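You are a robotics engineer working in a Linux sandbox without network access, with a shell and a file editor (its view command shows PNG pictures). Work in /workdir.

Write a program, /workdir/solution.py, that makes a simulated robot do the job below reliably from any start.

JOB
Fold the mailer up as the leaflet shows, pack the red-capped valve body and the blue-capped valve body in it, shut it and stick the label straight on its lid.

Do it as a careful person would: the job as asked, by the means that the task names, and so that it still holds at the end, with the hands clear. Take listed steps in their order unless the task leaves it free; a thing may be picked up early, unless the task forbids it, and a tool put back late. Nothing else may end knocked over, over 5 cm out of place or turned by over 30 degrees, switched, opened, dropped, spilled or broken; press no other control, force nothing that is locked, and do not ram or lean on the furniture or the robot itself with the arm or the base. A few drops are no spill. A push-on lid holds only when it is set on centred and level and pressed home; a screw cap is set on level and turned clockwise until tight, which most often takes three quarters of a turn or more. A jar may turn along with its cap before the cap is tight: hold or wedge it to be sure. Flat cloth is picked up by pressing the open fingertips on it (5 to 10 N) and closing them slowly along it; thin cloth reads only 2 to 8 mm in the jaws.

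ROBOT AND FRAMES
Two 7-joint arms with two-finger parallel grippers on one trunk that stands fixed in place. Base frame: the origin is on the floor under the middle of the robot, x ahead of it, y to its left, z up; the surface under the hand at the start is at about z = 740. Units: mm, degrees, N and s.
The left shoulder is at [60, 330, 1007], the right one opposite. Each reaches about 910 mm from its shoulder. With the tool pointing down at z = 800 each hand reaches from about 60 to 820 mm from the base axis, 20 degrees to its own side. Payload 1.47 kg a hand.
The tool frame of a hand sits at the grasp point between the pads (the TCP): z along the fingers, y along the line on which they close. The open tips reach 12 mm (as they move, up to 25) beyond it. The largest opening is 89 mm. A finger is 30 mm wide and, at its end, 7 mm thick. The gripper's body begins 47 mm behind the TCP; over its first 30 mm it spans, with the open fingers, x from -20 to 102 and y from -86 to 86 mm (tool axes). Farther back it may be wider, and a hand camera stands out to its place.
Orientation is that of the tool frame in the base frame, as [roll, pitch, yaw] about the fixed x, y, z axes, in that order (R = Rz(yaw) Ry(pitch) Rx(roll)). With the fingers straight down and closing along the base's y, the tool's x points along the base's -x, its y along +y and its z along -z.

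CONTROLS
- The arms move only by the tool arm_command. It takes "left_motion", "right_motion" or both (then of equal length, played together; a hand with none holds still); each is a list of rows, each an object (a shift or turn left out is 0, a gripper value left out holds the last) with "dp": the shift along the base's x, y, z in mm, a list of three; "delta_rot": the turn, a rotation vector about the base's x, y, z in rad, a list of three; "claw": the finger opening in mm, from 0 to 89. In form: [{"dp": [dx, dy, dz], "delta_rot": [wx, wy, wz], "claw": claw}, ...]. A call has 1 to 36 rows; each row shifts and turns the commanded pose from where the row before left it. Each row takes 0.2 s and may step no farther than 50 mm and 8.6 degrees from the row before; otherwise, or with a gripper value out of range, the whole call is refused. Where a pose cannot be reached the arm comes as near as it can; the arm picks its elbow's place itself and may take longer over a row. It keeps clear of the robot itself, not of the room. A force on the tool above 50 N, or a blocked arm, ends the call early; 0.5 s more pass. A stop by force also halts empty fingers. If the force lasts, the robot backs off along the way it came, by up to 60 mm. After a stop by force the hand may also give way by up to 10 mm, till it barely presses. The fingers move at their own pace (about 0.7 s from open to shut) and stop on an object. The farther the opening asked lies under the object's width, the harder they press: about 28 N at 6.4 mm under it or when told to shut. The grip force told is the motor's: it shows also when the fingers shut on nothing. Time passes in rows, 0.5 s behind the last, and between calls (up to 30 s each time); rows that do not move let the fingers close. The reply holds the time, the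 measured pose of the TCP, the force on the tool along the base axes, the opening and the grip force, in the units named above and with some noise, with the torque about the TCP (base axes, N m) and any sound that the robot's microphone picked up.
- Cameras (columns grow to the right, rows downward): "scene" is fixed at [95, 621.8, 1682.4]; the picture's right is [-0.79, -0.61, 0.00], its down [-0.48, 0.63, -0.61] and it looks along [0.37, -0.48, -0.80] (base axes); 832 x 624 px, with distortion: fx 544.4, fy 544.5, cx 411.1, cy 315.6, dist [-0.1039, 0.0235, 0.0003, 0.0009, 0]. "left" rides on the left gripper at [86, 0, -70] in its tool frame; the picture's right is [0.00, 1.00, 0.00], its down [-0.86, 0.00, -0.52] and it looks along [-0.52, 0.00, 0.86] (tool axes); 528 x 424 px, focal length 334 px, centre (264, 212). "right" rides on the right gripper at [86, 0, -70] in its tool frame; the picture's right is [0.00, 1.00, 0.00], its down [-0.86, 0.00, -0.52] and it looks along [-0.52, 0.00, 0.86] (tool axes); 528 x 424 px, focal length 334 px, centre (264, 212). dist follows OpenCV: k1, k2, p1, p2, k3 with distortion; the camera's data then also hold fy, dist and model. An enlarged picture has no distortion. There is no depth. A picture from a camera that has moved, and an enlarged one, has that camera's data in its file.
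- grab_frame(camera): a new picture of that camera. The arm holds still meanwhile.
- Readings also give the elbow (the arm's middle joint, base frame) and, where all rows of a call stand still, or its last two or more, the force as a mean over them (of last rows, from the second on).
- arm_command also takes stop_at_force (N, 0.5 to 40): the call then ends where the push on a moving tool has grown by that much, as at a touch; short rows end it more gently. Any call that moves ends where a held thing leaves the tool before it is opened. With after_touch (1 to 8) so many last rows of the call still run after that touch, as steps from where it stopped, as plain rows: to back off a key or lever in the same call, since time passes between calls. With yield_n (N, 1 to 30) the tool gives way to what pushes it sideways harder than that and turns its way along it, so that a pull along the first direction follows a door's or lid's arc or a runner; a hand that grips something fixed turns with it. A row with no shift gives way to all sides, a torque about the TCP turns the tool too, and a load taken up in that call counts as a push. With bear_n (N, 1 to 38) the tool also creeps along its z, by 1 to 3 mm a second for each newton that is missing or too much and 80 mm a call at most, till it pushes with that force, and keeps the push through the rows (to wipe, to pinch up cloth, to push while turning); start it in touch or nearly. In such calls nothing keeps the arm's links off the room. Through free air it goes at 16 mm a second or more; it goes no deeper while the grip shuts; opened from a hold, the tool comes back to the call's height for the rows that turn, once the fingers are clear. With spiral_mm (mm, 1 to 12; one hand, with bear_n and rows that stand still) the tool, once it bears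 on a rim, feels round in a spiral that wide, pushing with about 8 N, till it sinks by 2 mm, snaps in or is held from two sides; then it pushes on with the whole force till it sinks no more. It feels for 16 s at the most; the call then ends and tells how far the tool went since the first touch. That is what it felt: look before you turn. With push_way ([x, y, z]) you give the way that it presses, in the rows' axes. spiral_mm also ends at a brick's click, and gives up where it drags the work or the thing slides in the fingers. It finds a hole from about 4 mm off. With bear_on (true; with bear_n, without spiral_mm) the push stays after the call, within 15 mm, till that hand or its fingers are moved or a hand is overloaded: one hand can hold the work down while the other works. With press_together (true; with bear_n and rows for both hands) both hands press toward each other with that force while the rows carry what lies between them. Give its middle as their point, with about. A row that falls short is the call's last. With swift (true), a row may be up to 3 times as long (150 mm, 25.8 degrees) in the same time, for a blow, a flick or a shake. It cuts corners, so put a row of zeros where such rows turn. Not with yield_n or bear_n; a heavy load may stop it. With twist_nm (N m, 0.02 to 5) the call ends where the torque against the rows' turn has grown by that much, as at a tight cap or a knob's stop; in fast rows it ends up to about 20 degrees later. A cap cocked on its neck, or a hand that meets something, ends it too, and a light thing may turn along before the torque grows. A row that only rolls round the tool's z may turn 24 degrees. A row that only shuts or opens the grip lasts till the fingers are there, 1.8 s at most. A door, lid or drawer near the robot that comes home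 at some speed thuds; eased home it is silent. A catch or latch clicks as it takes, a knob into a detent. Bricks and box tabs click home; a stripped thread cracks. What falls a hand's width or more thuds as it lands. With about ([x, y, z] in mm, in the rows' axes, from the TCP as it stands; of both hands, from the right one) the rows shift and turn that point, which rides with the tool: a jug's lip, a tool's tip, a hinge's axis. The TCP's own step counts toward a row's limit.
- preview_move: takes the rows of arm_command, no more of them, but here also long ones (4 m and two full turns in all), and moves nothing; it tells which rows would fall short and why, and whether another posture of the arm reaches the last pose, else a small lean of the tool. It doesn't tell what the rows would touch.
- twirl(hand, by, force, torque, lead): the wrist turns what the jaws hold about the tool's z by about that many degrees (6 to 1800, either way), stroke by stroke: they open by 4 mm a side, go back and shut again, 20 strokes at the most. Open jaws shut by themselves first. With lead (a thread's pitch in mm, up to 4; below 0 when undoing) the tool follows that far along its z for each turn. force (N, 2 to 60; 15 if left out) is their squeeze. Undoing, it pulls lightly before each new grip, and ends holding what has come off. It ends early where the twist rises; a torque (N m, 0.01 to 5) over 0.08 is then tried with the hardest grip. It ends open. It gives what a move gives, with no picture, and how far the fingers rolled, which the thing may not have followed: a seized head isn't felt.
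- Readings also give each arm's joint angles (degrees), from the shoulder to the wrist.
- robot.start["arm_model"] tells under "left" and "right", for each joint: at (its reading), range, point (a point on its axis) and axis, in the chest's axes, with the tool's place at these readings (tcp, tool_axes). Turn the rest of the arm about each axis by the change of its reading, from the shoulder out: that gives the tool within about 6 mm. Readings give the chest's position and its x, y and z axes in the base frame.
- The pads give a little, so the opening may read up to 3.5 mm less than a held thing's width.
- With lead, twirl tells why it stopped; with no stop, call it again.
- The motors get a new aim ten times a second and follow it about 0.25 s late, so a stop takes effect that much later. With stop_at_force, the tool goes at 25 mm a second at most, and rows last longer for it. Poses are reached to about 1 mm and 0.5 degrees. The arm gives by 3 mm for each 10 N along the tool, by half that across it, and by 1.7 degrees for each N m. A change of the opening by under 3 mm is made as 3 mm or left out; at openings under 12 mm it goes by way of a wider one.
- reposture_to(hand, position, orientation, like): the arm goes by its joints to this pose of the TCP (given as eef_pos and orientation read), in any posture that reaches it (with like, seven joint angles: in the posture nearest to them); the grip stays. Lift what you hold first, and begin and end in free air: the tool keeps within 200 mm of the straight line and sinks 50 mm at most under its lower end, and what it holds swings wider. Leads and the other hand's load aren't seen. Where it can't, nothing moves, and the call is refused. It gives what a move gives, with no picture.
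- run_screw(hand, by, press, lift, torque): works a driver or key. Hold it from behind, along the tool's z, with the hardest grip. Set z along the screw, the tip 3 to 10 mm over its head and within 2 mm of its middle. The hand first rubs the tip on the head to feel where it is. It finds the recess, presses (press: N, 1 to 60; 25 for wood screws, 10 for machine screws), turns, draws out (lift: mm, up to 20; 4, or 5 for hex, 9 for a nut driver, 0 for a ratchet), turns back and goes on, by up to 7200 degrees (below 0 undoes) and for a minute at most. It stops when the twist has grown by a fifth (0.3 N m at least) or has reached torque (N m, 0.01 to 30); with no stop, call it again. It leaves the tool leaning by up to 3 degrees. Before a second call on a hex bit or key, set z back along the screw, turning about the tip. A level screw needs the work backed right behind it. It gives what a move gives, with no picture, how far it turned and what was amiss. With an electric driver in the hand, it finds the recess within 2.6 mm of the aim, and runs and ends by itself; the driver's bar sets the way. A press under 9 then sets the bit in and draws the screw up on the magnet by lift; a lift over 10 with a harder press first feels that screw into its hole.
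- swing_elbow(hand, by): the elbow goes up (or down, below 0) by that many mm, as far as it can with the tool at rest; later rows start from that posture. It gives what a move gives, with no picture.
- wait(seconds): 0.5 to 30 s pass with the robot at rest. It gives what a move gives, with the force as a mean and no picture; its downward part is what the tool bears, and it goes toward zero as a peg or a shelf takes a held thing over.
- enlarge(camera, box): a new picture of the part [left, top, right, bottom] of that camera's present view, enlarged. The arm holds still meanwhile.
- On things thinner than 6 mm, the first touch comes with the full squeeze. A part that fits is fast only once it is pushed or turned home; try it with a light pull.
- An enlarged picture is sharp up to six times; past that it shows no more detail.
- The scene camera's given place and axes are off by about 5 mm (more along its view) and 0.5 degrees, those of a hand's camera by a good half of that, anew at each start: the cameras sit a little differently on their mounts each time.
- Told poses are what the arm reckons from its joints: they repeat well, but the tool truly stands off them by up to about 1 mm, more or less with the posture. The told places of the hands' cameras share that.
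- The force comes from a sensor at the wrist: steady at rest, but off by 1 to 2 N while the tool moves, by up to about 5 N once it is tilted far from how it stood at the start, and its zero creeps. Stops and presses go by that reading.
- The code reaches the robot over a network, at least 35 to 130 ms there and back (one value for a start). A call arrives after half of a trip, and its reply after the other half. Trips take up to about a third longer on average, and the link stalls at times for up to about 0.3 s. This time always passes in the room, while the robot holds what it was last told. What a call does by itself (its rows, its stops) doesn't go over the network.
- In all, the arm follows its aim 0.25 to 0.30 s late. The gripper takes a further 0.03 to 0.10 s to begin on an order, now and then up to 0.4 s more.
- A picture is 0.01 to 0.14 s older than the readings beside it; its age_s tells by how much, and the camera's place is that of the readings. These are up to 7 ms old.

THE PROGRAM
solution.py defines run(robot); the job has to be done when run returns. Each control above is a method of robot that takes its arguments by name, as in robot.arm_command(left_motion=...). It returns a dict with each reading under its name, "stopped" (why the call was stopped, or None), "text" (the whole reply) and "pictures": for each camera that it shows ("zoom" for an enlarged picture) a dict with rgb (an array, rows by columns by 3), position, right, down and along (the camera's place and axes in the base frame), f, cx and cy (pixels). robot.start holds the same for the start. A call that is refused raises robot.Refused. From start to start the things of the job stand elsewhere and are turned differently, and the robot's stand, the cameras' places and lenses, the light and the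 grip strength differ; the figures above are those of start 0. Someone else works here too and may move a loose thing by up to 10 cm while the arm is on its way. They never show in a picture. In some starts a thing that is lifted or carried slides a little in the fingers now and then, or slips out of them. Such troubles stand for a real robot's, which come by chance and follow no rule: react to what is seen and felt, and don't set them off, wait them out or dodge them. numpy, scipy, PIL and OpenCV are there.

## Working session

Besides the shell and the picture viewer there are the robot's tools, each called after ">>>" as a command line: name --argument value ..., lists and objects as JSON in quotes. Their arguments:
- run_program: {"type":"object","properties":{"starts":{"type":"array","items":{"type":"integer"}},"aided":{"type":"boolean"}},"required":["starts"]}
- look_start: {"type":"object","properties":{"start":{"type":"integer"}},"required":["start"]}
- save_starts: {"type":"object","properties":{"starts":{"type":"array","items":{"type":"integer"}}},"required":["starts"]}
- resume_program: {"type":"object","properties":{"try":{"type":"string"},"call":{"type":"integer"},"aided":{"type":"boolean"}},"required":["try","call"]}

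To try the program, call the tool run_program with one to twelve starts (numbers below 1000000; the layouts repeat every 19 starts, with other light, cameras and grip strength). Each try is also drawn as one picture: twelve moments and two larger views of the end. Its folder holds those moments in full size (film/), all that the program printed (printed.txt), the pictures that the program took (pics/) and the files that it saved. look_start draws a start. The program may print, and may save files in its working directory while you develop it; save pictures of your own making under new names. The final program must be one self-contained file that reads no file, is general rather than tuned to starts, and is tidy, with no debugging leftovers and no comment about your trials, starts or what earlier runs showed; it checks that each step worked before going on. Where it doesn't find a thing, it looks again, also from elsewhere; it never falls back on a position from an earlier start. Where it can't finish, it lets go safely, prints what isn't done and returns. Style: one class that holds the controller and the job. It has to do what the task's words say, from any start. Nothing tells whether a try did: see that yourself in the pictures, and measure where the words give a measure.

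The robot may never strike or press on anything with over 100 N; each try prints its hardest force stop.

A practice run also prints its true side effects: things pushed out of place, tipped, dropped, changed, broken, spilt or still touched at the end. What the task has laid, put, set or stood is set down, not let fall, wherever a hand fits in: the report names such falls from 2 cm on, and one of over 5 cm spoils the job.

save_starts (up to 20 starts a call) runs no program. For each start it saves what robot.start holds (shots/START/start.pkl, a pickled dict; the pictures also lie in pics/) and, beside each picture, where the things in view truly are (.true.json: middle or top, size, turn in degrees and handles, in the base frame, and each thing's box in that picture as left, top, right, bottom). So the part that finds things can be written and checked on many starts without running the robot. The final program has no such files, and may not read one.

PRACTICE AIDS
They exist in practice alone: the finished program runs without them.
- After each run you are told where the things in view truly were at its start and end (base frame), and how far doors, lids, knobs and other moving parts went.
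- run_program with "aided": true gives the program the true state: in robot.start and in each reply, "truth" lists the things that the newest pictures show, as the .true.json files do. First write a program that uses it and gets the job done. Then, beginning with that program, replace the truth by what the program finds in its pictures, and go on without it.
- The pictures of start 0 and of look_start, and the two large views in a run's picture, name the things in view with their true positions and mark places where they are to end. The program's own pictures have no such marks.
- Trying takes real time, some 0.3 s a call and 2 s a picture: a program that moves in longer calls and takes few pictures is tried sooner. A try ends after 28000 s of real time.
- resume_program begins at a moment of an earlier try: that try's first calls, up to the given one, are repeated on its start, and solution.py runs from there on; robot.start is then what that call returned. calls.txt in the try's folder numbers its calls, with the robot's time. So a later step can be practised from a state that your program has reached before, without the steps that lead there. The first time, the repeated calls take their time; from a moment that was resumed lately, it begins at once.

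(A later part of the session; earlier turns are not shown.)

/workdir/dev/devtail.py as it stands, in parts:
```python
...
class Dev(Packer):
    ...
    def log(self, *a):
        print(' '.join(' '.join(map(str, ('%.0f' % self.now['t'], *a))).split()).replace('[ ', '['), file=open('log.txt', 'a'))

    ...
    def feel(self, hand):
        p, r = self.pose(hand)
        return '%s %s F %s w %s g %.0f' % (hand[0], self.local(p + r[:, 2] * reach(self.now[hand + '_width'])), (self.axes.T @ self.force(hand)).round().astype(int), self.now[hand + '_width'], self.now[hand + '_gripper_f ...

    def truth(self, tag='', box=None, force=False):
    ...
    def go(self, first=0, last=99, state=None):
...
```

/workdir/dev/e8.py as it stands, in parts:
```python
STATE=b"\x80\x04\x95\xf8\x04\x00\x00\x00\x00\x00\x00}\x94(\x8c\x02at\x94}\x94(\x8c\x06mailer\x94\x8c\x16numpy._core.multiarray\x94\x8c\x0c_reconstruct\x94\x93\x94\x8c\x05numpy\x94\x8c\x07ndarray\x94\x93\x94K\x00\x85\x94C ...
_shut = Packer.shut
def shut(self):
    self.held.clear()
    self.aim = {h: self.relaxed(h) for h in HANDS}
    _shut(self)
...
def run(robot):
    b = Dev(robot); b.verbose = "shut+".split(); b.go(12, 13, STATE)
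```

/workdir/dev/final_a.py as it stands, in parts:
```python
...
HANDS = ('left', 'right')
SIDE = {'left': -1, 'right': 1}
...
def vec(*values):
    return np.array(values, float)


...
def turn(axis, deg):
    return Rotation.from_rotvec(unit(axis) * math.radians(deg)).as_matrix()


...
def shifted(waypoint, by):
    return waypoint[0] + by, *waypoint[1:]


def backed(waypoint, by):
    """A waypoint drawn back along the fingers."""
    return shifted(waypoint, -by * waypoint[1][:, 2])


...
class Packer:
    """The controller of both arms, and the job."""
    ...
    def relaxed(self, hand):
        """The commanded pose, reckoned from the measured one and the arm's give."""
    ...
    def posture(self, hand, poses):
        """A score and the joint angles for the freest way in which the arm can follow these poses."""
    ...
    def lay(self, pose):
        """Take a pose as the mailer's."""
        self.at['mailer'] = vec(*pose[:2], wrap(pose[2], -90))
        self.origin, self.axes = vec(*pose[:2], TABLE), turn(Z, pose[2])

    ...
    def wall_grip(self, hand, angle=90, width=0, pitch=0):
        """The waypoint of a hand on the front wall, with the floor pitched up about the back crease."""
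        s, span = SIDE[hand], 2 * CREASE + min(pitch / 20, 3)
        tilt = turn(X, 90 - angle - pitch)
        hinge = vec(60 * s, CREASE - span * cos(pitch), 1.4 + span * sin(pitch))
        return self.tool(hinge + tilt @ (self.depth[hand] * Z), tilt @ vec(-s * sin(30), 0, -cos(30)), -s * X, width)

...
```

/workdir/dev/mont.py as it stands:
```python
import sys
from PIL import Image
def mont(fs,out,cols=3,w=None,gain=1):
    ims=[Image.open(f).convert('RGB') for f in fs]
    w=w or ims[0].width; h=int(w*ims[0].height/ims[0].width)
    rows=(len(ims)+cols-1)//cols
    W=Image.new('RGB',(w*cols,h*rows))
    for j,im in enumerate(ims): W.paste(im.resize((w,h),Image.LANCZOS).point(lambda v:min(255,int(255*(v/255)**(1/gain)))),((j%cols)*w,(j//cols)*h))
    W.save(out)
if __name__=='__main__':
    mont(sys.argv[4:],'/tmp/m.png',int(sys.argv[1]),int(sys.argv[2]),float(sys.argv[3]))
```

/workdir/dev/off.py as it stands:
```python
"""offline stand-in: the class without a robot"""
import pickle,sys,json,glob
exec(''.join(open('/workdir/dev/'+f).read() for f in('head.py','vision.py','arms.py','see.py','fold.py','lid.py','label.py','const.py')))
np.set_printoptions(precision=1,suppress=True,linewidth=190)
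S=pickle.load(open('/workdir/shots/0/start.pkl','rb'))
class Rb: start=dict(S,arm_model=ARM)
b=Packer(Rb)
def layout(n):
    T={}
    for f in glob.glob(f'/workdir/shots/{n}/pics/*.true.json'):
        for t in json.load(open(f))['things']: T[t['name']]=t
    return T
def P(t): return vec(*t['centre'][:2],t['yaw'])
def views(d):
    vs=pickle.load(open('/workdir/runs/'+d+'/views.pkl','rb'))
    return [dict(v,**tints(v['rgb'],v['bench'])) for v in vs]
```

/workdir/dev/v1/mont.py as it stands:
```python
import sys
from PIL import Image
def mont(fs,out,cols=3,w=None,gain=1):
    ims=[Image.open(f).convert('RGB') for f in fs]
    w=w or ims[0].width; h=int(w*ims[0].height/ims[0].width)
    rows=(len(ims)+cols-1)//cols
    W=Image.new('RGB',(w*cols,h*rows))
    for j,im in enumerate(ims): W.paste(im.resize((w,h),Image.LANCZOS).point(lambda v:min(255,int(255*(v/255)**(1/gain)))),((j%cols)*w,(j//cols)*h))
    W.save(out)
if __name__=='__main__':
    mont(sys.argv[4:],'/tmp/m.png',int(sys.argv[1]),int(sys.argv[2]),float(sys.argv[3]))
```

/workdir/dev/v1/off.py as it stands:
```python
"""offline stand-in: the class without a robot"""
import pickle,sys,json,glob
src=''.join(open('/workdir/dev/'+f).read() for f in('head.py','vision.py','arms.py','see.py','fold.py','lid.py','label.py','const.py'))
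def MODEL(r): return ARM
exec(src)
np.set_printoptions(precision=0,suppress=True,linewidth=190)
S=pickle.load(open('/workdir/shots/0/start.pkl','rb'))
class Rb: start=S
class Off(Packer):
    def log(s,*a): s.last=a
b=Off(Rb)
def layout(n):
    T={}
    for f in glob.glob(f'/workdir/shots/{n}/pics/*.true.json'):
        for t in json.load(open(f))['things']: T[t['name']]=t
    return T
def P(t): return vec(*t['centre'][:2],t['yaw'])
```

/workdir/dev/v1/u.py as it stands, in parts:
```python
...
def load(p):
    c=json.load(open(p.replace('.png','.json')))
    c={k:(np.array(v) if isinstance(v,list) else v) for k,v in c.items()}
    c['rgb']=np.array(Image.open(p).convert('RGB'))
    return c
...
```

```bash
cd /workdir && for f in runs/087_start*/log.txt; do awk '$2=="####"{k=$3} (k==10||k==11)&&$2=="end"' $f | grep -oE " (llw|rlw|l|tf)=[-0-9]+" | tr '\n' ' '; echo; done; cat > dev/x7.py <<'E'
def wing(self, hand):
    self.aim = {h: self.relaxed(h) for h in HANDS}
    Packer.wing(self, hand)
Dev.wing = wing
Dev.attempt = lambda self, what, step, *a: step(*a) or True
E
python3 - <<'E'
import pickle,numpy as np
s=pickle.load(open('/workdir/runs/089_start1015/state11.pkl','rb'))
t=pickle.load(open('/workdir/runs/089_start1015/state12.pkl','rb'))
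s['held']={'left':1.5}; s['depth']=t['depth']; s['at']['mailer']=np.array([457.,-17,-101])
open('/workdir/dev/e8.py','w').write('\n\nSTATE=%r\n%s\n\ndef run(robot):\n    b = Dev(robot); b.verbose = ["wing"]; b.go(11, 12, STATE)\n'%(pickle.dumps(s),open('/workdir/dev/x7.py').read()))
E
dev/b e8.py
```

```text
 l=-1  tf=52  llw=110  rlw=91  tf=52 
 l=1  tf=50  llw=110  l=1  rlw=92  tf=50 
 tf=51  llw=109  rlw=91  tf=51 
 l=-1  tf=51  llw=110  tf=51 
 l=-1  tf=52  llw=108  l=-1  rlw=92  tf=52 
 l=1  tf=52  llw=109  l=1  rlw=92  tf=52 
 l=6  tf=52  llw=111  l=5  tf=55 
 l=-1  tf=51  llw=108  l=-1  rlw=91  tf=51 
```

>>> resume_program --try "088_start1015" --call 288 --aided true

```text
start 1015: the program ran to its end; ended at 563 s after 25 calls; force stops 0; side effects: fo box front is still touched; fo box left dust is still touched; picture: runs/091_start1015/film.png
truly, at the start (base frame, mm): mailer middle [550.0, -41.0, 741.0], turned -106.0 degrees; red-capped valve body middle [695.0, 268.0, 767.0], turned 90.0 degrees; mailer inside top [554.0, -42.0, 743.0], turned -106.0 degrees; blue-capped valve body middle [555.0, 371.0, 767.0], turned -166.0 degrees; label middle [487.0, -457.0, 815.0], turned -119.0 degrees; mailer right front ear middle [437.0, -139.0, 741.0], turned to -0.0 degrees (shut 90.0, open 0.0); mailer right wall top middle [499.0, -221.0, 741.0], turned to 0.0 degrees (shut 90.0, open 0.0); mailer right outer wall middle [510.0, -181.0, 741.0], turned to -0.0 degrees (shut 90.0, open 0.0); mailer right inner wall middle [489.0, -259.0, 741.0], turned to 0.0 degrees (shut 90.0, open 0.0); mailer left front ear middle [504.0, 102.0, 741.0], turned to -0.0 degrees (shut 90.0, open 0.0); mailer left inner wall middle [611.0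, 178.0, 741.0], turned to 0.0 degrees (shut 90.0, open 0.0); mailer left wall top middle [600.0, 139.0, 741.0], turned to 0.0 degrees (shut 90.0, open 0.0); mailer left outer wall middle [589.0, 100.0, 741.0], turned to -0.0 degrees (shut 90.0, open 0.0); mailer right back ear middle [595.0, -184.0, 741.0], turned to 0.0 degrees (shut 90.0, open 0.0); mailer front wall middle [469.0, -18.0, 741.0], turned to -0.0 degrees (shut 90.0, open 0.0); mailer left back ear middle [663.0, 58.0, 741.0], turned to 0.0 degrees (shut 90.0, open 0.0)
truly, at the end (base frame, mm): mailer middle [463.0, -15.0, 741.0], turned -90.0 degrees; red-capped valve body middle [468.0, -56.0, 770.0], turned 89.0 degrees; mailer inside top [467.0, -15.0, 743.0], turned -90.0 degrees; blue-capped valve body middle [469.0, 29.0, 770.0], turned 90.0 degrees; label middle [487.0, -457.0, 815.0], turned -119.0 degrees; mailer left front ear middle [438.0, 90.0, 777.0], turned to 89.4 degrees (shut 90.0, open 0.0); mailer left wall top middle [464.0, 90.0, 817.0], turned to 86.4 degrees (shut 90.0, open 0.0); mailer left inner wall middle [464.0, 86.0, 780.0], turned to 93.1 degrees (shut 90.0, open 0.0); mailer left outer wall middle [464.0, 93.0, 779.0], turned to 89.6 degrees (shut 90.0, open 0.0); mailer left lid wing middle [476.0, 72.0, 851.0], turned to 111.2 degrees (shut 90.0, open 0.0); mailer front wall middle [417.0, -15.0, 779.0], turned to 89.9 degrees (shut 90.0, open 0.0); mailer left back ear middle [491.0, 90.0, 778.0], turned to 89.4 degrees (shut 90.0, open 0.0); mailer lid middle [499.0, -16.0, 860.0], turned to 16.7 degrees (shut 90.0, open 0.0); mailer back wall middle [510.0, -16.0, 779.0], turned to 89.2 degrees (shut 90.0, open 0.0); mailer tuck flap middle [470.0, -15.0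, 933.0], turned to 12.0 degrees (shut 90.0, open 0.0); mailer right inner wall middle [463.0, -117.0, 779.0], turned to 85.3 degrees (shut 90.0, open 0.0)
truly, parts that move: mailer right front ear turns from 90 (shut) to 0 (open) degrees: -0 at the start, -0 to 150.7 on the way, 89.4 at the end; mailer right wall top turns from 90 (shut) to 0 (open) degrees: 0 at the start, 0 to 100.1 on the way, 94.1 at the end; mailer right outer wall turns from 90 (shut) to 0 (open) degrees: -0 at the start, -0.3 to 90.3 on the way, 89.7 at the end; mailer right inner wall turns from 90 (shut) to 0 (open) degrees: 0 at the start, 0 to 109.3 on the way, 85.3 at the end; mailer left front ear turns from 90 (shut) to 0 (open) degrees: -0 at the start, -0 to 147.6 on the way, 89.4 at the end; mailer left inner wall turns from 90 (shut) to 0 (open) degrees: 0 at the start, 0 to 109.8 on the way, 93.1 at the end; mailer left wall top turns from 90 (shut) to 0 (open) degrees: 0 at the start, 0 to 100.4 on the way, 86.4 at the end; mailer left outer wall turns from 90 (shut) to 0 (open) degrees: -0 at the start, -0.1 to 90.4 on the way, 89.6 at the end
```

```bash
cd /workdir && W=170 dev/ps 1015 11 11
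```

```text
528 #### 11 folding the right wing
529 route right wing [457. -17. -101.]
534 fit card [452.9 -15.2 -99. ] 0.59 true [456. -19. -101.]
544 . wing r [127.8 71.4 120.3] F [0 1 -1] w 59.7 g 0
544 456,-19,741/-101/0 bw=89 fw=90 liw=93 llw=114 lwt=87 l=22 rwt=84
546 . wing r [113. 32. 120.2] F [3 2 -2] w 57.6 g 1
546 454,-18,741/-102/0 fw=90 liw=93 llw=112 lwt=86 l=18 riw=90 rlw=43 rwt=90
548 . wing r [54.9 26.6 120.1] F [1 0 -1] w 50.3 g 0
548 456,-18,741/-101/0 fw=90 liw=93 llw=114 lwt=86 l=20 riw=85 rlw=150 rwt=94
549 . wing r [54.5 37.1 120. ] F [0 0 -1] w 21.6 g 1
549 456,-19,741/-101/0 fw=90 liw=93 llw=111 lwt=86 l=15 riw=85 rlw=170 rwt=94
557 . wing r [198.9 17.5 199.6] F [0 1 -1] w 88.7 g 0
557 456,-19,741/-101/0 bw=89 fw=90 liw=93 llw=111 lwt=86 l=16 rlw=80 tf=12
561 stands_out right False
561 route label [460. -12. -88.]
563 . slide l [-43.2 -42.5 55.2] F [0 0 1] w 2.7 g 24
563 end 463,-15,741/-90/0 bw=89 fw=90 liw=93 llw=111 lwt=86 l=17 riw=85 tf=12
```

```bash
cd /workdir && awk '$1>=222 && $1<=268' runs/088_start1015/calls.txt | awk '{printf "%s:%s:%s ", $1,$2,substr($4,1,4)}'; echo; W=170 dev/ps 1015 9 10 089;  W=170 dev/ps 60 9 9 087
```

```text
222:400.2:arm_ 223:400.3:grab 224:401.6:arm_ 225:401.6:grab 226:403.1:arm_ 227:404.8:arm_ 228:411.9:arm_ 229:413.8:arm_ 230:416.0:arm_ 231:416.0:grab 232:419.4:arm_ 233:422.3:repo 234:423.1:arm_ 235:423.2:grab 236:424.5:arm_ 237:428.6:repo 238:430.0:arm_ 239:432.0:arm_ 240:433.6:arm_ 241:434.3:arm_ 242:437.0:repo 243:438.3:arm_ 244:438.4:grab 245:439.8:arm_ 246:444.5:repo 247:445.9:arm_ 248:448.9:arm_ 249:453.5:arm_ 250:458.1:wait 251:461.1:arm_ 252:463.6:arm_ 253:466.8:arm_ 254:470.5:repo 255:471.8:arm_ 256:471.8:grab 257:474.6:arm_ 258:476.1:arm_ 259:478.2:repo 260:479.0:arm_ 261:479.0:grab 262:480.2:arm_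 263:481.9:repo 264:483.1:arm_ 265:487.5:arm_ 266:488.9:arm_ 267:490.6:arm_ 268:492.0:arm_ 
419 #### 9 creasing the tuck flap
426 fit card [454.9 -33. -88.1] 0.64 true [455. -34. -88.]
426 route tuck [454.9 -33. -88.1]
435 . take_wall r [47.9 -46.5 54.5] F [0 0 -1] w 20.4 g 0
436 . take_wall r [48.3 -46.6 55.1] F [0 0 0] w 2.7 g 23
437 . take_wall r [48.3 -46.6 55.1] F [0 0 0] w 2.7 g 24
441 fit card [455.4 -32.2 -87.5] 0.49 true [455. -34. -88.]
441 lean 60
452 . tuck l [-47.4 139. 162.8] F [-1 0 2] w 2.7 g 22
457 . tuck l [-47.9 105.5 154.5] F [-2 -3 1] w 3.2 g 23
465 . tuck l [-49.4 6.8 178.3] F [-4 1 -2] w 2.7 g 23
467 . tuck l [-101.1 -9.9 207.7] F [-1 -1 2] w 29.9 g 0
475 stands_out left False
475 end 455,-33,741/-88/0 bw=91 fw=90 liw=98 l=1 riw=99 rwt=81 tf=52
477 #### 10 folding the left wing
479 route left wing [457. -29.4 -79. ]
481 . slide r [52.3 -38.5 55.1] F [1 0 -1] w 2.7 g 23
484 fit card [457.6 -31.2 -80.3] 0.55 true [457. -31. -80.]
493 . wing l [-127.9 71.5 120.3] F [-1 1 1] w 59.7 g 0
495 . wing l [-111.9 31.4 120.5] F [-2 1 2] w 59.7 g 0
496 . wing l [-54.4 26.1 120.2] F [-2 -1 2] w 49.6 g 0
498 . wing l [-54.1 36.4 119.9] F [-2 -1 2] w 21.9 g 0
506 . wing l [-197.8 17.4 199.1] F [-1 -1 2] w 88.7 g 0
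512 stands_out left False
512 route tuck [456.2 -26.7 -86. ]
513 . slide r [38.2 -51.9 54.9] F [1 0 -1] w 2.7 g 23
513 end 455,-26,741/-85/0 bw=90 fw=90 liw=98 riw=99 rwt=81 tf=52
435 #### 9 creasing the tuck flap
441 fit card [431.8 154.5 -84.5] 0.63 true [431. 155. -84.]
441 route tuck [400. 125. -86.]
449 . take_wall r [47.7 -46.6 54.5] F [0 0 1] w 19.7 g 0
450 . take_wall r [47.8 -46.2 54.9] F [2 -2 1] w 2.9 g 25
451 . take_wall r [47.6 -46.1 54.8] F [2 -1 1] w 2.9 g 25
453 . slide r [72.6 -81.6 55.1] F [-1 1 1] w 2.9 g 25
456 fit card [401.6 126.1 -85.4] 0.45 true [400. 127. -86.]
456 lean 60
466 . tuck l [-48.3 140.1 163. ] F [0 1 2] w 2.9 g 25
470 . tuck l [-47.7 107.3 153.8] F [1 -1 -1] w 3.2 g 25
478 . tuck l [-48.4 8. 178.2] F [-3 1 -3] w 2.9 g 24
482 . tuck l [-101.1 -9.1 207.4] F [0 0 0] w 29.9 g 0
488 stands_out left False
488 end 400,126,741/-86/0 bw=89 fw=90 liw=92 lwt=88 l=6 riw=98 rwt=81 tf=52
```

```bash
cd /workdir && cat > dev/x7.py <<'E'
def tuck(self):
    self.aim = {h: self.relaxed(h) for h in HANDS}
    Packer.tuck(self)
Dev.tuck = tuck
Dev.attempt = lambda self, what, step, *a: step(*a) or True
E
V="tuck" dev/rs 089 1015 9 10 x7.py
```

```text
resume at call 243
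```

>>> resume_program --try "088_start1015" --call 231 --aided true

```text
start 1015: the program ran to its end; ended at 473 s after 31 calls; force stops 0; side effects: fo box front is still touched; picture: runs/092_start1015/film.png
truly, at the start (base frame, mm): mailer middle [550.0, -41.0, 741.0], turned -106.0 degrees; red-capped valve body middle [695.0, 268.0, 767.0], turned 90.0 degrees; mailer inside top [554.0, -42.0, 743.0], turned -106.0 degrees; blue-capped valve body middle [555.0, 371.0, 767.0], turned -166.0 degrees; label middle [487.0, -457.0, 815.0], turned -119.0 degrees; mailer right front ear middle [437.0, -139.0, 741.0], turned to -0.0 degrees (shut 90.0, open 0.0); mailer right wall top middle [499.0, -221.0, 741.0], turned to 0.0 degrees (shut 90.0, open 0.0); mailer right outer wall middle [510.0, -181.0, 741.0], turned to -0.0 degrees (shut 90.0, open 0.0); mailer right inner wall middle [489.0, -259.0, 741.0], turned to 0.0 degrees (shut 90.0, open 0.0); mailer left front ear middle [504.0, 102.0, 741.0], turned to -0.0 degrees (shut 90.0, open 0.0); mailer left inner wall middle [611.0, 178.0, 741.0], turned to 0.0 degrees (shut 90.0, open 0.0); mailer left wall top middle [600.0, 139.0, 741.0], turned to 0.0 degrees (shut 90.0, open 0.0); mailer left outer wall middle [589.0, 100.0, 741.0], turned to -0.0 degrees (shut 90.0, open 0.0); mailer right back ear middle [595.0, -184.0, 741.0], turned to 0.0 degrees (shut 90.0, open 0.0); mailer front wall middle [469.0, -18.0, 741.0], turned to -0.0 degrees (shut 90.0, open 0.0); mailer left back ear middle [663.0, 58.0, 741.0], turned to 0.0 degrees (shut 90.0, open 0.0)
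truly, at the end (base frame, mm): mailer middle [456.0, -31.0, 741.0], turned -89.0 degrees; red-capped valve body middle [461.0, -71.0, 770.0], turned 90.0 degrees; mailer inside top [460.0, -31.0, 743.0], turned -89.0 degrees; blue-capped valve body middle [460.0, 13.0, 770.0], turned 91.0 degrees; label middle [487.0, -457.0, 815.0], turned -119.0 degrees; mailer right wall top middle [458.0, -137.0, 817.0], turned to 80.7 degrees (shut 90.0, open 0.0); mailer right inner wall middle [458.0, -133.0, 781.0], turned to 98.7 degrees (shut 90.0, open 0.0); mailer right outer wall middle [458.0, -140.0, 779.0], turned to 89.7 degrees (shut 90.0, open 0.0); mailer front wall middle [409.0, -32.0, 779.0], turned to 90.0 degrees (shut 90.0, open 0.0); mailer right lid wing middle [500.0, -155.0, 859.0], turned to 0.1 degrees (shut 90.0, open 0.0); mailer back wall middle [502.0, -31.0, 779.0], turned to 89.9 degrees (shut 90.0, open 0.0); mailer lid middle [498.0, -31.0, 861.0], turned to 5.4 degrees (shut 90.0, open 0.0); mailer tuck flap middle [466.0, -31.0, 926.0], turned to 48.9 degrees (shut 90.0, open 0.0); mailer left inner wall middle [454.0, 70.0, 780.0], turned to 91.5 degrees (shut 90.0, open 0.0); mailer left wall top middle [453.0, 74.0, 817.0], turned to 87.9 degrees (shut 90.0, open 0.0); mailer left outer wall middle [453.0, 77.0, 779.0], turned to 89.6 degrees (shut 90.0, open 0.0)
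truly, parts that move: mailer right front ear turns from 90 (shut) to 0 (open) degrees: -0 at the start, -0 to 150.7 on the way, 89.4 at the end; mailer right wall top turns from 90 (shut) to 0 (open) degrees: 0 at the start, 0 to 100.1 on the way, 80.7 at the end; mailer right outer wall turns from 90 (shut) to 0 (open) degrees: -0 at the start, -0.3 to 90.3 on the way, 89.7 at the end; mailer right inner wall turns from 90 (shut) to 0 (open) degrees: 0 at the start, 0 to 109.3 on the way, 98.7 at the end; mailer left front ear turns from 90 (shut) to 0 (open) degrees: -0 at the start, -0 to 147.6 on the way, 89.4 at the end; mailer left inner wall turns from 90 (shut) to 0 (open) degrees: 0 at the start, 0 to 109.8 on the way, 91.5 at the end; mailer left wall top turns from 90 (shut) to 0 (open) degrees: 0 at the start, 0 to 100.4 on the way, 87.9 at the end; mailer left outer wall turns from 90 (shut) to 0 (open) degrees: -0 at the start, -0.1 to 90.4 on the way, 89.6 at the end
```

```bash
cd /workdir && W=170 dev/ps 1015 9 9; grep -l . runs/088_start1015/pics/*.json | tail -28 | head -3;  python3 dev/mont.py 3 430 1.2 $(ls runs/088_start1015/pics/*.png | tail -21 | head -3)
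```

```text
417 #### 9 creasing the tuck flap
424 fit card [455.3 -31.4 -88.6] 0.65 true [456. -32. -89.]
424 route tuck [455.3 -31.4 -88.6]
433 . take_wall r [48. -46.6 54.2] F [0 0 -1] w 20.4 g 0
434 . take_wall r [48. -46.8 54.6] F [2 0 -1] w 2.7 g 23
435 . take_wall r [48. -46.8 54.5] F [2 0 0] w 2.7 g 23
439 fit card [455.5 -29.8 -88.1] 0.47 true [455. -31. -89.]
439 lean 60
450 . tuck l [-48.6 139.9 163.5] F [-3 1 4] w 2.7 g 22
450 455,-31,741/-89/0 bw=62 fw=90 l=-2 riw=99 rwt=80 tf=1
454 . tuck l [-47.9 105.6 154.2] F [-1 -3 1] w 3.2 g 23
454 456,-32,741/-89/0 bw=59 fw=89 lwt=94 l=4 riw=99 rwt=80 tf=95
462 . tuck l [-48.9 6. 178.7] F [-3 0 -2] w 2.7 g 23
462 456,-32,743/-89/2 bw=90 fw=91 lwt=88 l=12 riw=99 rwt=80 tf=46
464 . tuck l [-102.2 -9.6 207.4] F [-1 -1 2] w 29.9 g 0
464 456,-32,741/-89/0 bw=90 fw=90 lwt=88 l=5 riw=99 rwt=81 tf=49
472 stands_out left False
472 end 456,-31,741/-89/0 bw=90 fw=90 liw=92 l=5 riw=99 rwt=81 tf=49
runs/088_start1015/pics/243_left.json
runs/088_start1015/pics/245_left.json
runs/088_start1015/pics/252_left.json
```

View /tmp/m.png

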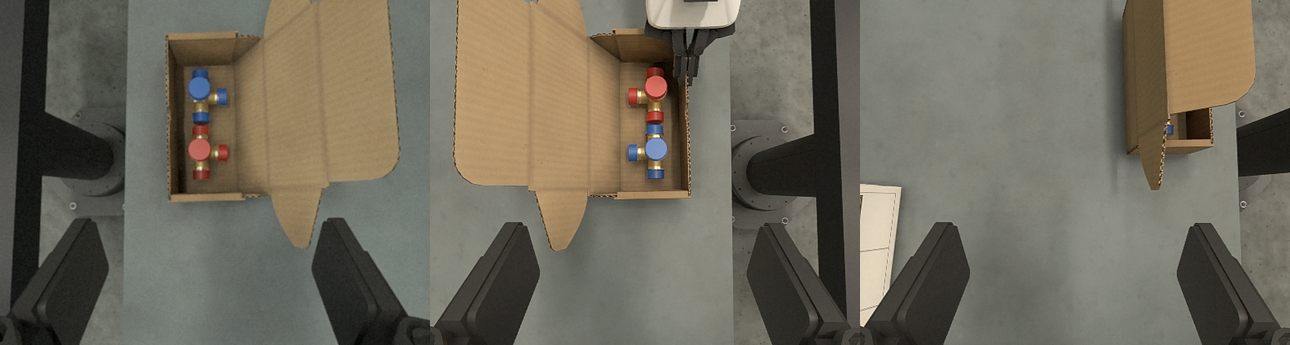

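```bash
cd /workdir && cat > dev/x7.py <<'E'
def wing(self, hand):
    self.aim = {h: self.relaxed(h) for h in HANDS}
    self.truth('start')
    Packer.wing(self, hand)
Dev.wing = wing
_mv = Dev.move
def move(self, paths, *a, **k):
    r = Packer.move(self, paths, *a, **k)
    self.log('.', sys._getframe(1).f_code.co_name, *[self.feel(h) for h in paths]); self.truth('     ')
    return r
Dev.move = move
Dev.attempt = lambda self, what, step, *a: step(*a) or True
E
dev/rs 089 1015 11 12 x7.py
```

```text
resume at call 291
```

>>> resume_program --try "088_start1015" --call 275 --aided true

```text
start 1015: the program ran to its end; ended at 520 s after 15 calls; force stops 1, the hardest at 57 N; side effects: fo box front is still touched; fo box left dust is still touched; picture: runs/093_start1015/film.png
truly, at the start (base frame, mm): mailer middle [550.0, -41.0, 741.0], turned -106.0 degrees; red-capped valve body middle [695.0, 268.0, 767.0], turned 90.0 degrees; mailer inside top [554.0, -42.0, 743.0], turned -106.0 degrees; blue-capped valve body middle [555.0, 371.0, 767.0], turned -166.0 degrees; label middle [487.0, -457.0, 815.0], turned -119.0 degrees; mailer right front ear middle [437.0, -139.0, 741.0], turned to -0.0 degrees (shut 90.0, open 0.0); mailer right wall top middle [499.0, -221.0, 741.0], turned to 0.0 degrees (shut 90.0, open 0.0); mailer right outer wall middle [510.0, -181.0, 741.0], turned to -0.0 degrees (shut 90.0, open 0.0); mailer right inner wall middle [489.0, -259.0, 741.0], turned to 0.0 degrees (shut 90.0, open 0.0); mailer left front ear middle [504.0, 102.0, 741.0], turned to -0.0 degrees (shut 90.0, open 0.0); mailer left inner wall middle [611.0, 178.0, 741.0], turned to 0.0 degrees (shut 90.0, open 0.0); mailer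 left wall top middle [600.0, 139.0, 741.0], turned to 0.0 degrees (shut 90.0, open 0.0); mailer left outer wall middle [589.0, 100.0, 741.0], turned to -0.0 degrees (shut 90.0, open 0.0); mailer right back ear middle [595.0, -184.0, 741.0], turned to 0.0 degrees (shut 90.0, open 0.0); mailer front wall middle [469.0, -18.0, 741.0], turned to -0.0 degrees (shut 90.0, open 0.0); mailer left back ear middle [663.0, 58.0, 741.0], turned to 0.0 degrees (shut 90.0, open 0.0)
truly, at the end (base frame, mm): mailer middle [464.0, -34.0, 742.0], turned -89.0 degrees; red-capped valve body middle [469.0, -75.0, 770.0], turned 91.0 degrees; mailer inside top [468.0, -34.0, 743.0], turned -89.0 degrees; blue-capped valve body middle [468.0, 10.0, 770.0], turned 91.0 degrees; label middle [487.0, -457.0, 815.0], turned -119.0 degrees; mailer right wall top middle [467.0, -140.0, 817.0], turned to 82.5 degrees (shut 90.0, open 0.0); mailer right inner wall middle [467.0, -136.0, 781.0], turned to 96.9 degrees (shut 90.0, open 0.0); mailer left wall top middle [462.0, 71.0, 816.0], turned to 93.9 degrees (shut 90.0, open 0.0); mailer front wall middle [417.0, -36.0, 779.0], turned to 89.4 degrees (shut 90.0, open 0.0); mailer right outer wall middle [467.0, -143.0, 779.0], turned to 89.7 degrees (shut 90.0, open 0.0); mailer left lid wing middle [482.0, 68.0, 857.0], turned to 78.9 degrees (shut 90.0, open 0.0); mailer left inner wall middle [462.0, 67.0, 780.0], turned to 85.5 degrees (shut 90.0, open 0.0); mailer left outer wall middle [461.0, 74.0, 779.0], turned to 89.6 degrees (shut 90.0, open 0.0); mailer back wall middle [513.0, -33.0, 779.0], turned to 86.8 degrees (shut 90.0, open 0.0); mailer right lid wing middle [515.0, -157.0, 859.0], turned to 0.1 degrees (shut 90.0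, open 0.0); mailer lid middle [511.0, -33.0, 861.0], turned to 7.9 degrees (shut 90.0, open 0.0)
truly, parts that move: mailer right front ear turns from 90 (shut) to 0 (open) degrees: -0 at the start, -0 to -0 on the way, -0 at the end; mailer right wall top turns from 90 (shut) to 0 (open) degrees: 0 at the start, 0 to 82.5 on the way, 82.5 at the end; mailer right outer wall turns from 90 (shut) to 0 (open) degrees: -0 at the start, -0 to 89.7 on the way, 89.7 at the end; mailer right inner wall turns from 90 (shut) to 0 (open) degrees: 0 at the start, 0 to 99.1 on the way, 96.9 at the end; mailer left front ear turns from 90 (shut) to 0 (open) degrees: -0 at the start, -0 to -0 on the way, -0 at the end; mailer left inner wall turns from 90 (shut) to 0 (open) degrees: 0 at the start, 0 to 92.1 on the way, 85.5 at the end; mailer left wall top turns from 90 (shut) to 0 (open) degrees: 0 at the start, 0 to 93.9 on the way, 93.9 at the end; mailer left outer wall turns from 90 (shut) to 0 (open) degrees: -0 at the start, -0 to 89.6 on the way, 89.6 at the end
TROUBLE folding the right wing RuntimeError('a hand meets something')
```

```bash
cd /workdir && W=120 N=44 dev/ps 1015 11 11
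```

```text
507 #### 11 folding the right wing
507 start 454,-26,741/-85/0 bw=90 fw=90 liw=92 lwt=87 l=7 riw=97 rwt=82 tf=50
508 . travel l [-189.9 120.6 309.6] F [-1 0 1] w 88.7 g 0
508 454,-26,741/-85/0 bw=90 fw=90 liw=92 lwt=87 l=7 riw=97 rwt=82 tf=50
511 . travel l [-121.9 13.9 302.8] F [-1 0 1] w 88.7 g 0
511 454,-26,741/-85/0 bw=90 fw=90 liw=92 lwt=87 l=7 riw=97 rwt=82 tf=50
511 fit card [455. -26.1 -85.6] 0.65 true [454. -26. -85.]
511 route right wing [457. -17.6 -101. ]
512 . travel l [-121.5 15.8 310.3] F [-1 0 1] w 88.7 g 0
512 454,-26,741/-85/0 bw=90 fw=90 liw=92 lwt=87 l=7 riw=97 rwt=82 tf=50
519 . travel l [-94.9 -46.9 136.3] F [-1 -1 2] w 43.5 g 0
519 454,-26,741/-85/0 bw=89 fw=90 liw=92 llw=76 lwt=87 l=6 riw=97 rwt=82
519 ! stopped in row 5 (left hand): the force on the tool passed its limit at 57 N (the readings are from after the stop
520 TROUBLE folding the right wing RuntimeError('a hand meets something') ^^^^^^^^^^^^ File "solution.py", line 842, in 
520 464,-34,742/-88/0 bw=88 fw=89 liw=86 llw=79 lwt=94 riw=97 rwt=82
```

```bash
cd /workdir && W=170 dev/ps 61 3 3 087; cat > dev/x7.py <<'E'
def move(self, paths, *a, **k):
    who = sys._getframe(1).f_code.co_name
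    if who != 'ears': return Packer.move(self, paths, *a, **k)
    (h, path), = paths.items()
    for w in path:
        Packer.move(self, {h: w}, *a, **k)
        self.log('.', *[self.feel(h) for h in HANDS]); self.truth('     ')
Dev.move = move
Dev.attempt = lambda self, what, step, *a: step(*a) or True
E
dev/rs 089 1021 3 4 x7.py
```

```text
166 #### 3 folding the right ears
168 route sides [430. 15. -96.]
170 . slide l [-83.1 16.9 52. ] F [2 -2 6] w 2.9 g 25
174 fit card [430.2 15.2 -95.9] 0.52 true [430. 15. -96.]
181 . ears l [-61.7 -45.7 52. ] F [-1 0 6] w 2.9 g 25 r [130.8 -0.1 16.9] F [2 0 1] w 40.0 g 0
185 . ears r [130.9 0.6 17.5] F [1 3 0] w 40.3 g 1
188 . ears r [134.7 0.7 17.9] F [0 0 -1] w 44.7 g 1
189 . ears l [-61.8 -46.3 51.9] F [-2 -1 6] w 3.1 g 25 r [80.4 1.7 22.2] F [1 1 1] w 35.6 g 0
196 . ears l [-61.2 -46.3 52.1] F [-2 -1 6] w 3.1 g 25 r [190.6 0.5 129.2] F [-1 1 0] w 18.5 g 0
200 stands_out right False
200 end 431,16,741/-96/0 bw=62 fw=89 rbe=76 rfe=86
resume at call 109
```

>>> resume_program --try "089_start1021" --call 109 --aided true

```text
start 1021: the program ran to its end; ended at 220 s after 63 calls; force stops 0; side effects: fo box front is still touched; picture: runs/094_start1021/film.png
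truly, at the start (base frame, mm): mailer middle [355.0, -22.0, 741.0], turned -95.0 degrees; red-capped valve body middle [683.0, 243.0, 767.0], turned 95.0 degrees; mailer inside top [359.0, -22.0, 743.0], turned -95.0 degrees; blue-capped valve body middle [594.0, 139.0, 767.0], turned -16.0 degrees; label middle [601.0, -363.0, 815.0], turned -101.0 degrees; mailer left inner wall middle [376.0, 204.0, 741.0], turned to 0.0 degrees (shut 90.0, open 0.0); mailer left wall top middle [372.0, 165.0, 741.0], turned to 0.0 degrees (shut 90.0, open 0.0); mailer left back ear middle [448.0, 96.0, 741.0], turned to 0.0 degrees (shut 90.0, open 0.0); mailer left lid wing middle [530.0, 87.0, 741.0], turned to 0.0 degrees (shut 90.0, open 0.0); mailer left outer wall middle [368.0, 124.0, 741.0], turned to -0.0 degrees (shut 90.0, open 0.0); mailer right back ear middle [425.0, -154.0, 741.0], turned to 0.0 degrees (shut 90.0, open 0.0); mailer right wall top middle [338.0, -208.0, 741.0], turned to 0.0 degrees (shut 90.0, open 0.0); mailer right outer wall middle [342.0, -167.0, 741.0], turned to -0.0 degrees (shut 90.0, open 0.0); mailer right lid wing middle [508.0, -160.0, 741.0], turned to 0.0 degrees (shut 90.0, open 0.0); mailer right inner wall middle [334.0, -247.0, 741.0], turned to 0.0 degrees (shut 90.0, open 0.0); mailer back wall middle [439.0, -29.0, 741.0], turned to -0.0 degrees (shut 90.0, open 0.0)
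truly, at the end (base frame, mm): mailer middle [430.0, 3.0, 742.0], turned -96.0 degrees; red-capped valve body middle [683.0, 243.0, 767.0], turned 95.0 degrees; mailer inside top [434.0, 2.0, 743.0], turned -96.0 degrees; blue-capped valve body middle [541.0, 370.0, 767.0], turned -16.0 degrees; label middle [601.0, -363.0, 815.0], turned -101.0 degrees; mailer left front ear middle [396.0, 132.0, 777.0], turned to 0.2 degrees (shut 90.0, open 0.0); mailer front wall middle [383.0, 8.0, 779.0], turned to 89.3 degrees (shut 90.0, open 0.0); mailer left outer wall middle [445.0, 148.0, 742.0], turned to 0.2 degrees (shut 90.0, open 0.0); mailer left back ear middle [509.0, 120.0, 771.0], turned to 0.1 degrees (shut 90.0, open 0.0); mailer left wall top middle [449.0, 189.0, 742.0], turned to -0.1 degrees (shut 90.0, open 0.0); mailer back wall middle [497.0, -4.0, 772.0], turned to 55.3 degrees (shut 90.0, open 0.0); mailer left lid wing middle [556.0, 114.0, 839.0], turned to 0.1 degrees (shut 90.0, open 0.0); mailer left inner wall middle [454.0, 228.0, 742.0], turned to -0.1 degrees (shut 90.0, open 0.0); mailer lid middle [544.0, -9.0, 840.0], turned to 0.1 degrees (shut 90.0, open 0.0); mailer right front ear middle [392.0, -100.0, 778.0], turned to 86.2 degrees (shut 90.0, open 0.0); mailer right back ear middle [469.0, -112.0, 782.0], turned to 76.3 degrees (shut 90.0, open 0.0)
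truly, parts that move: mailer left inner wall turns from 90 (shut) to 0 (open) degrees: 0 at the start, -0.1 to 0 on the way, -0.1 at the end; mailer left wall top turns from 90 (shut) to 0 (open) degrees: 0 at the start, -0.1 to 0 on the way, -0.1 at the end; mailer left back ear turns from 90 (shut) to 0 (open) degrees: 0 at the start, 0 to 0.1 on the way, 0.1 at the end; mailer left lid wing turns from 90 (shut) to 0 (open) degrees: 0 at the start, 0 to 0.1 on the way, 0.1 at the end; mailer left outer wall turns from 90 (shut) to 0 (open) degrees: -0 at the start, -0.2 to 0.5 on the way, 0.2 at the end; mailer right back ear turns from 90 (shut) to 0 (open) degrees: 0 at the start, 0 to 133.4 on the way, 76.3 at the end; mailer right wall top turns from 90 (shut) to 0 (open) degrees: 0 at the start, 0 to 0 on the way, -0 at the end; mailer right outer wall turns from 90 (shut) to 0 (open) degrees: -0 at the start, -0.4 to 0.1 on the way, 0 at the end
```

```bash
cd /workdir && W=140 N=60 dev/ps 1021 3 3 | awk '$2=="."{sub(/w [0-9.]+ g [0-9]+ r/,"r"); printf "%s | ", $0; next}{$1="";print}' | sed 's/ g [0-9]* |/ |/'
```

```text
 #### 3 folding the right ears
 route sides [430. 3.2 -96. ]
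 fit card [428.3 2.4 -96.4] 0.5 true [427. 1. -96.]
184 . l [-60.2 -47.5 51.5] F [-1 -1 7] r [179.5 -39.5 44.5] F [-1 0 0] w 39.1 |  429,2,741/-96/0 bw=60 fw=90
185 . l [-60.2 -47.4 51.4] F [0 -1 8] r [169.9 -39.7 16.6] F [0 0 0] w 39.1 |  429,2,741/-96/0 bw=60 fw=90
186 . l [-60.2 -47.4 51.4] F [0 -1 8] r [145.3 -40.1 16.4] F [0 0 0] w 39.1 |  429,2,741/-96/0 bw=60 fw=90
187 . l [-60.3 -47.4 51.4] F [-1 -1 7] r [146.3 -28.4 16.7] F [0 0 0] w 39.1 |  429,2,741/-96/0 bw=60 fw=90
188 . l [-60.9 -46.3 51.3] F [-1 -1 8] r [143.5 -15.6 16.7] F [1 -1 1] w 39.6 |  431,3,741/-95/0 bw=60 fw=89 rfe=14
189 . l [-61.3 -46. 51.3] F [-2 1 7] r [137.9 -6.3 16.9] F [2 -1 0] w 39.6 |  432,4,741/-95/0 bw=60 fw=89 rfe=34
190 . l [-61.4 -46.1 51.3] F [-2 0 7] r [130.8 -0.6 17.1] F [2 0 0] w 39.6 |  432,4,741/-95/0 bw=60 fw=89 rfe=53
191 . l [-61.4 -46.1 51.3] F [-2 0 8] r [172. -2.4 22.1] F [-1 0 0] w 39.1 |  431,3,741/-96/0 bw=60 fw=89 rfe=24
193 . l [-61.4 -46.2 51.3] F [-2 1 7] r [180.3 51.8 44.8] F [0 0 0] w 39.1 |  431,3,741/-96/0 bw=60 fw=89 rfe=24
194 . l [-61.4 -46.2 51.3] F [-2 0 8] r [169.4 53. 17.2] F [0 0 0] w 39.1 |  431,3,741/-96/0 bw=60 fw=89 rfe=24
195 . l [-61.4 -46.2 51.3] F [-1 1 6] r [145.6 52.3 17. ] F [0 0 0] w 39.1 |  431,3,741/-96/0 bw=60 fw=89 rbe=1 rfe=24
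196 . l [-61.3 -46.7 51.3] F [-3 0 9] r [146.8 29. 17. ] F [1 1 0] w 39.6 |  430,3,742/-96/0 bw=75 fw=89 rbe=14 rfe=24
197 . l [-61.3 -46.8 51.3] F [-2 1 7] r [143. 15.7 17.1] F [0 2 0] w 39.6 |  429,3,741/-96/0 bw=82 fw=89 rbe=30 rfe=24
198 . l [-61.3 -46.9 51.3] F [-2 1 7] r [137.7 6.6 16.9] F [1 2 1] w 39.6 |  429,3,741/-97/0 bw=85 fw=89 rbe=46 rfe=24
199 . l [-61.3 -46.9 51.3] F [-2 0 7] r [129.9 1. 17. ] F [1 2 0] w 39.6 |  429,3,741/-97/0 bw=85 fw=89 rbe=64 rfe=16
200 . l [-61.1 -46.9 51.2] F [-2 0 7] r [171.9 2.1 21.8] F [-1 0 0] w 39.1 |  429,3,741/-96/0 bw=68 fw=89 rbe=29 rfe=17
202 . l [-61. -46.9 51.2] F [-1 0 8] r [170.1 0.9 21.2] F [-1 0 0] w 84.0 |  429,3,741/-96/0 bw=68 fw=89 rbe=29 rfe=17
203 . l [-61. -46.9 51.1] F [-2 -1 8] r [137.7 1.5 18.6] F [0 0 0] w 84.0 |  429,3,741/-96/0 bw=68 fw=89 rbe=35 rfe=17
204 . l [-61.1 -46.6 51.1] F [-1 0 7] r [134.5 1.2 18.1] F [1 0 -1] w 44.9 |  430,3,741/-96/0 bw=74 fw=89 rbe=59 rfe=51
206 . l [-61.8 -46.9 50.9] F [-3 0 6] r [106.5 2.4 19.6] F [4 0 0] w 41.5 |  430,4,741/-96/0 bw=68 fw=89 rbe=106 rfe=114
207 . l [-61.8 -46.9 50.9] F [-3 0 6] r [80. 1.5 22. ] F [1 0 1] w 35.5 |  430,4,741/-96/0 bw=65 fw=89 rbe=133 rfe=149
213 . l [-61.6 -46.9 50.9] F [-3 0 6] r [84.1 1.7 22. ] F [1 0 0] w 19.9 |  430,4,741/-96/0 bw=61 fw=89 rbe=118 rfe=137
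214 . l [-61.1 -46.9 50.9] F [-3 0 6] r [149.8 1.3 39.6] F [-1 0 0] w 19.9 |  430,3,741/-96/0 bw=55 fw=89 rbe=76 rfe=86
216 . l [-61.1 -46.9 50.9] F [-2 1 6] r [190.5 1.2 129.4] F [0 0 0] w 19.9 |  430,3,741/-96/0 bw=55 fw=89 rbe=76 rfe=86
 stands_out right False
 end 430,3,742/-96/0 bw=55 fw=89 rbe=76 rfe=86
```

```bash
cd /workdir && cat > /tmp/t.py <<'E'
from off import *
for n in range(19):
    p=P(layout(n)['mailer']); p[:2]-=9*turn(Z,p[2])[:2,1]; b.lay(p)
    out=[]
    for h in HANDS:
        over=b.wall_grip(h,80,72)
        poses=[shifted(backed(over,150),20*Z),shifted(backed(over,70),30*Z),over]
        s,path=b.posture(h,poses)
        out.append('%s %5.1f elbow %s dist %s'%(h[0],s,[round(q[3]) for q in path],[round(np.linalg.norm(w[0]-247*w[1][:,2]-vec(60,-330*SIDE[h],1007))) for w in poses]))
    print(n,p,*out)
E
dev/g /tmp/t.py; grep -h -A3 "#### 2" runs/08[234]_start{24,43}/log.txt | cut -c1-120
```

```text
0 [424.  -17.8 -91. ] l  19.1 elbow [161, 160, 149] dist [304, 304, 314] r  16.4 elbow [164, 164, 154] dist [290, 285, 293]
1 [503.   -7.9 -84. ] l  23.9 elbow [153, 150, 140] dist [346, 351, 365] r  24.3 elbow [144, 144, 139] dist [389, 384, 389]
2 [ 367.7 -106.7 -126. ] l  24.3 elbow [135, 137, 136] dist [428, 415, 412] r -59.5 elbow [159, 161, 161] dist [178, 164, 171]
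3 [ 348.5   78.1 -110. ] l  15.9 elbow [157, 164, 165] dist [313, 284, 269] r   8.4 elbow [170, 168, 161] dist [263, 273, 292]
4 [ 351.2  -14.  -103. ] l  14.6 elbow [163, 165, 158] dist [288, 276, 278] r -14.4 elbow [180, 181, 177] dist [208, 204, 216]
5 [347.   67.8 -89. ] l  -0.3 elbow [175, 180, 170] dist [225, 205, 203] r  10.6 elbow [169, 168, 162] dist [265, 268, 283]
6 [485.1 -70.7 -98. ] l  24.1 elbow [142, 140, 134] dist [397, 399, 409] r  20.9 elbow [159, 159, 150] dist [312, 308, 316]
7 [ 488.2  -46.1 -102. ] l  24.2 elbow [139, 139, 134] dist [410, 407, 412] r  18.6 elbow [161, 159, 148] dist [303, 305, 318]
8 [ 541.3  -38.5 -106. ] l  24.2 elbow [125, 126, 124] dist [475, 469, 471] r  23.9 elbow [154, 150, 139] dist [339, 347, 363]
9 [514.8 -70.8 -65. ] l  23.0 elbow [154, 149, 141] dist [349, 368, 392] r  24.1 elbow [121, 127, 129] dist [488, 466, 453]
10 [385.  180.8 -95. ] l  11.9 elbow [158, 166, 168] dist [305, 272, 253] r  23.2 elbow [153, 148, 129] dist [350, 368, 391]
11 [ 473.4  -96.4 -107. ] l  24.2 elbow [134, 134, 130] dist [431, 430, 436] r  12.2 elbow [168, 168, 154] dist [270, 268, 278]
12 [545.1  -0.8 -50. ] l  22.4 elbow [156, 151, 144] dist [337, 355, 378] r  24.2 elbow [95, 103, 107] dist [590, 566, 550]
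13 [ 351.8  -34.2 -115. ] l  24.3 elbow [152, 155, 152] dist [343, 328, 325] r -132.9 elbow [181, 181, 179] dist [197, 192, 204]
14 [346.  -21.2 -95. ] l   8.8 elbow [170, 171, 158] dist [257, 250, 258] r  -0.2 elbow [177, 180, 176] dist [217, 208, 216]
15 [ 409.4  -12.4 -107. ] l  24.3 elbow [150, 152, 148] dist [354, 343, 342] r   5.3 elbow [174, 173, 169] dist [240, 243, 259]
16 [520.1 102.9 173. ] l -203.3 elbow [35, 33, 60] dist [769, 721, 681] r  21.1 elbow [82, 86, 88] dist [636, 623, 617]
17 [447.1 -30.6 -99. ] l  24.2 elbow [150, 150, 143] dist [357, 354, 360] r  14.1 elbow [166, 165, 152] dist [281, 280, 292]
18 [359.  -31.2 -89. ] l   8.4 elbow [171, 171, 166] dist [252, 252, 264] r   4.9 elbow [172, 175, 163] dist [243, 230, 233]
136 #### 2 raising the back wall
141 fit card [353. 67.2 -88.8] 0.78 true [352. 67. -89.]
141 route back wall [345. 58.8 -100. ]
150 . take_wall l [-60.2 -54.6 44.8] F [-1 1 0] w 19.6 g 0
--
135 #### 2 raising the back wall
140 fit card [352. 66.5 -88.6] 0.79 true [351. 66. -89.]
140 route back wall [345. 58.8 -100. ]
148 . take_wall l [-59.8 -53.8 44.4] F [0 1 1] w 19.6 g 0grep: runs/08[234]_start24/log.txt: No such file or directory
```

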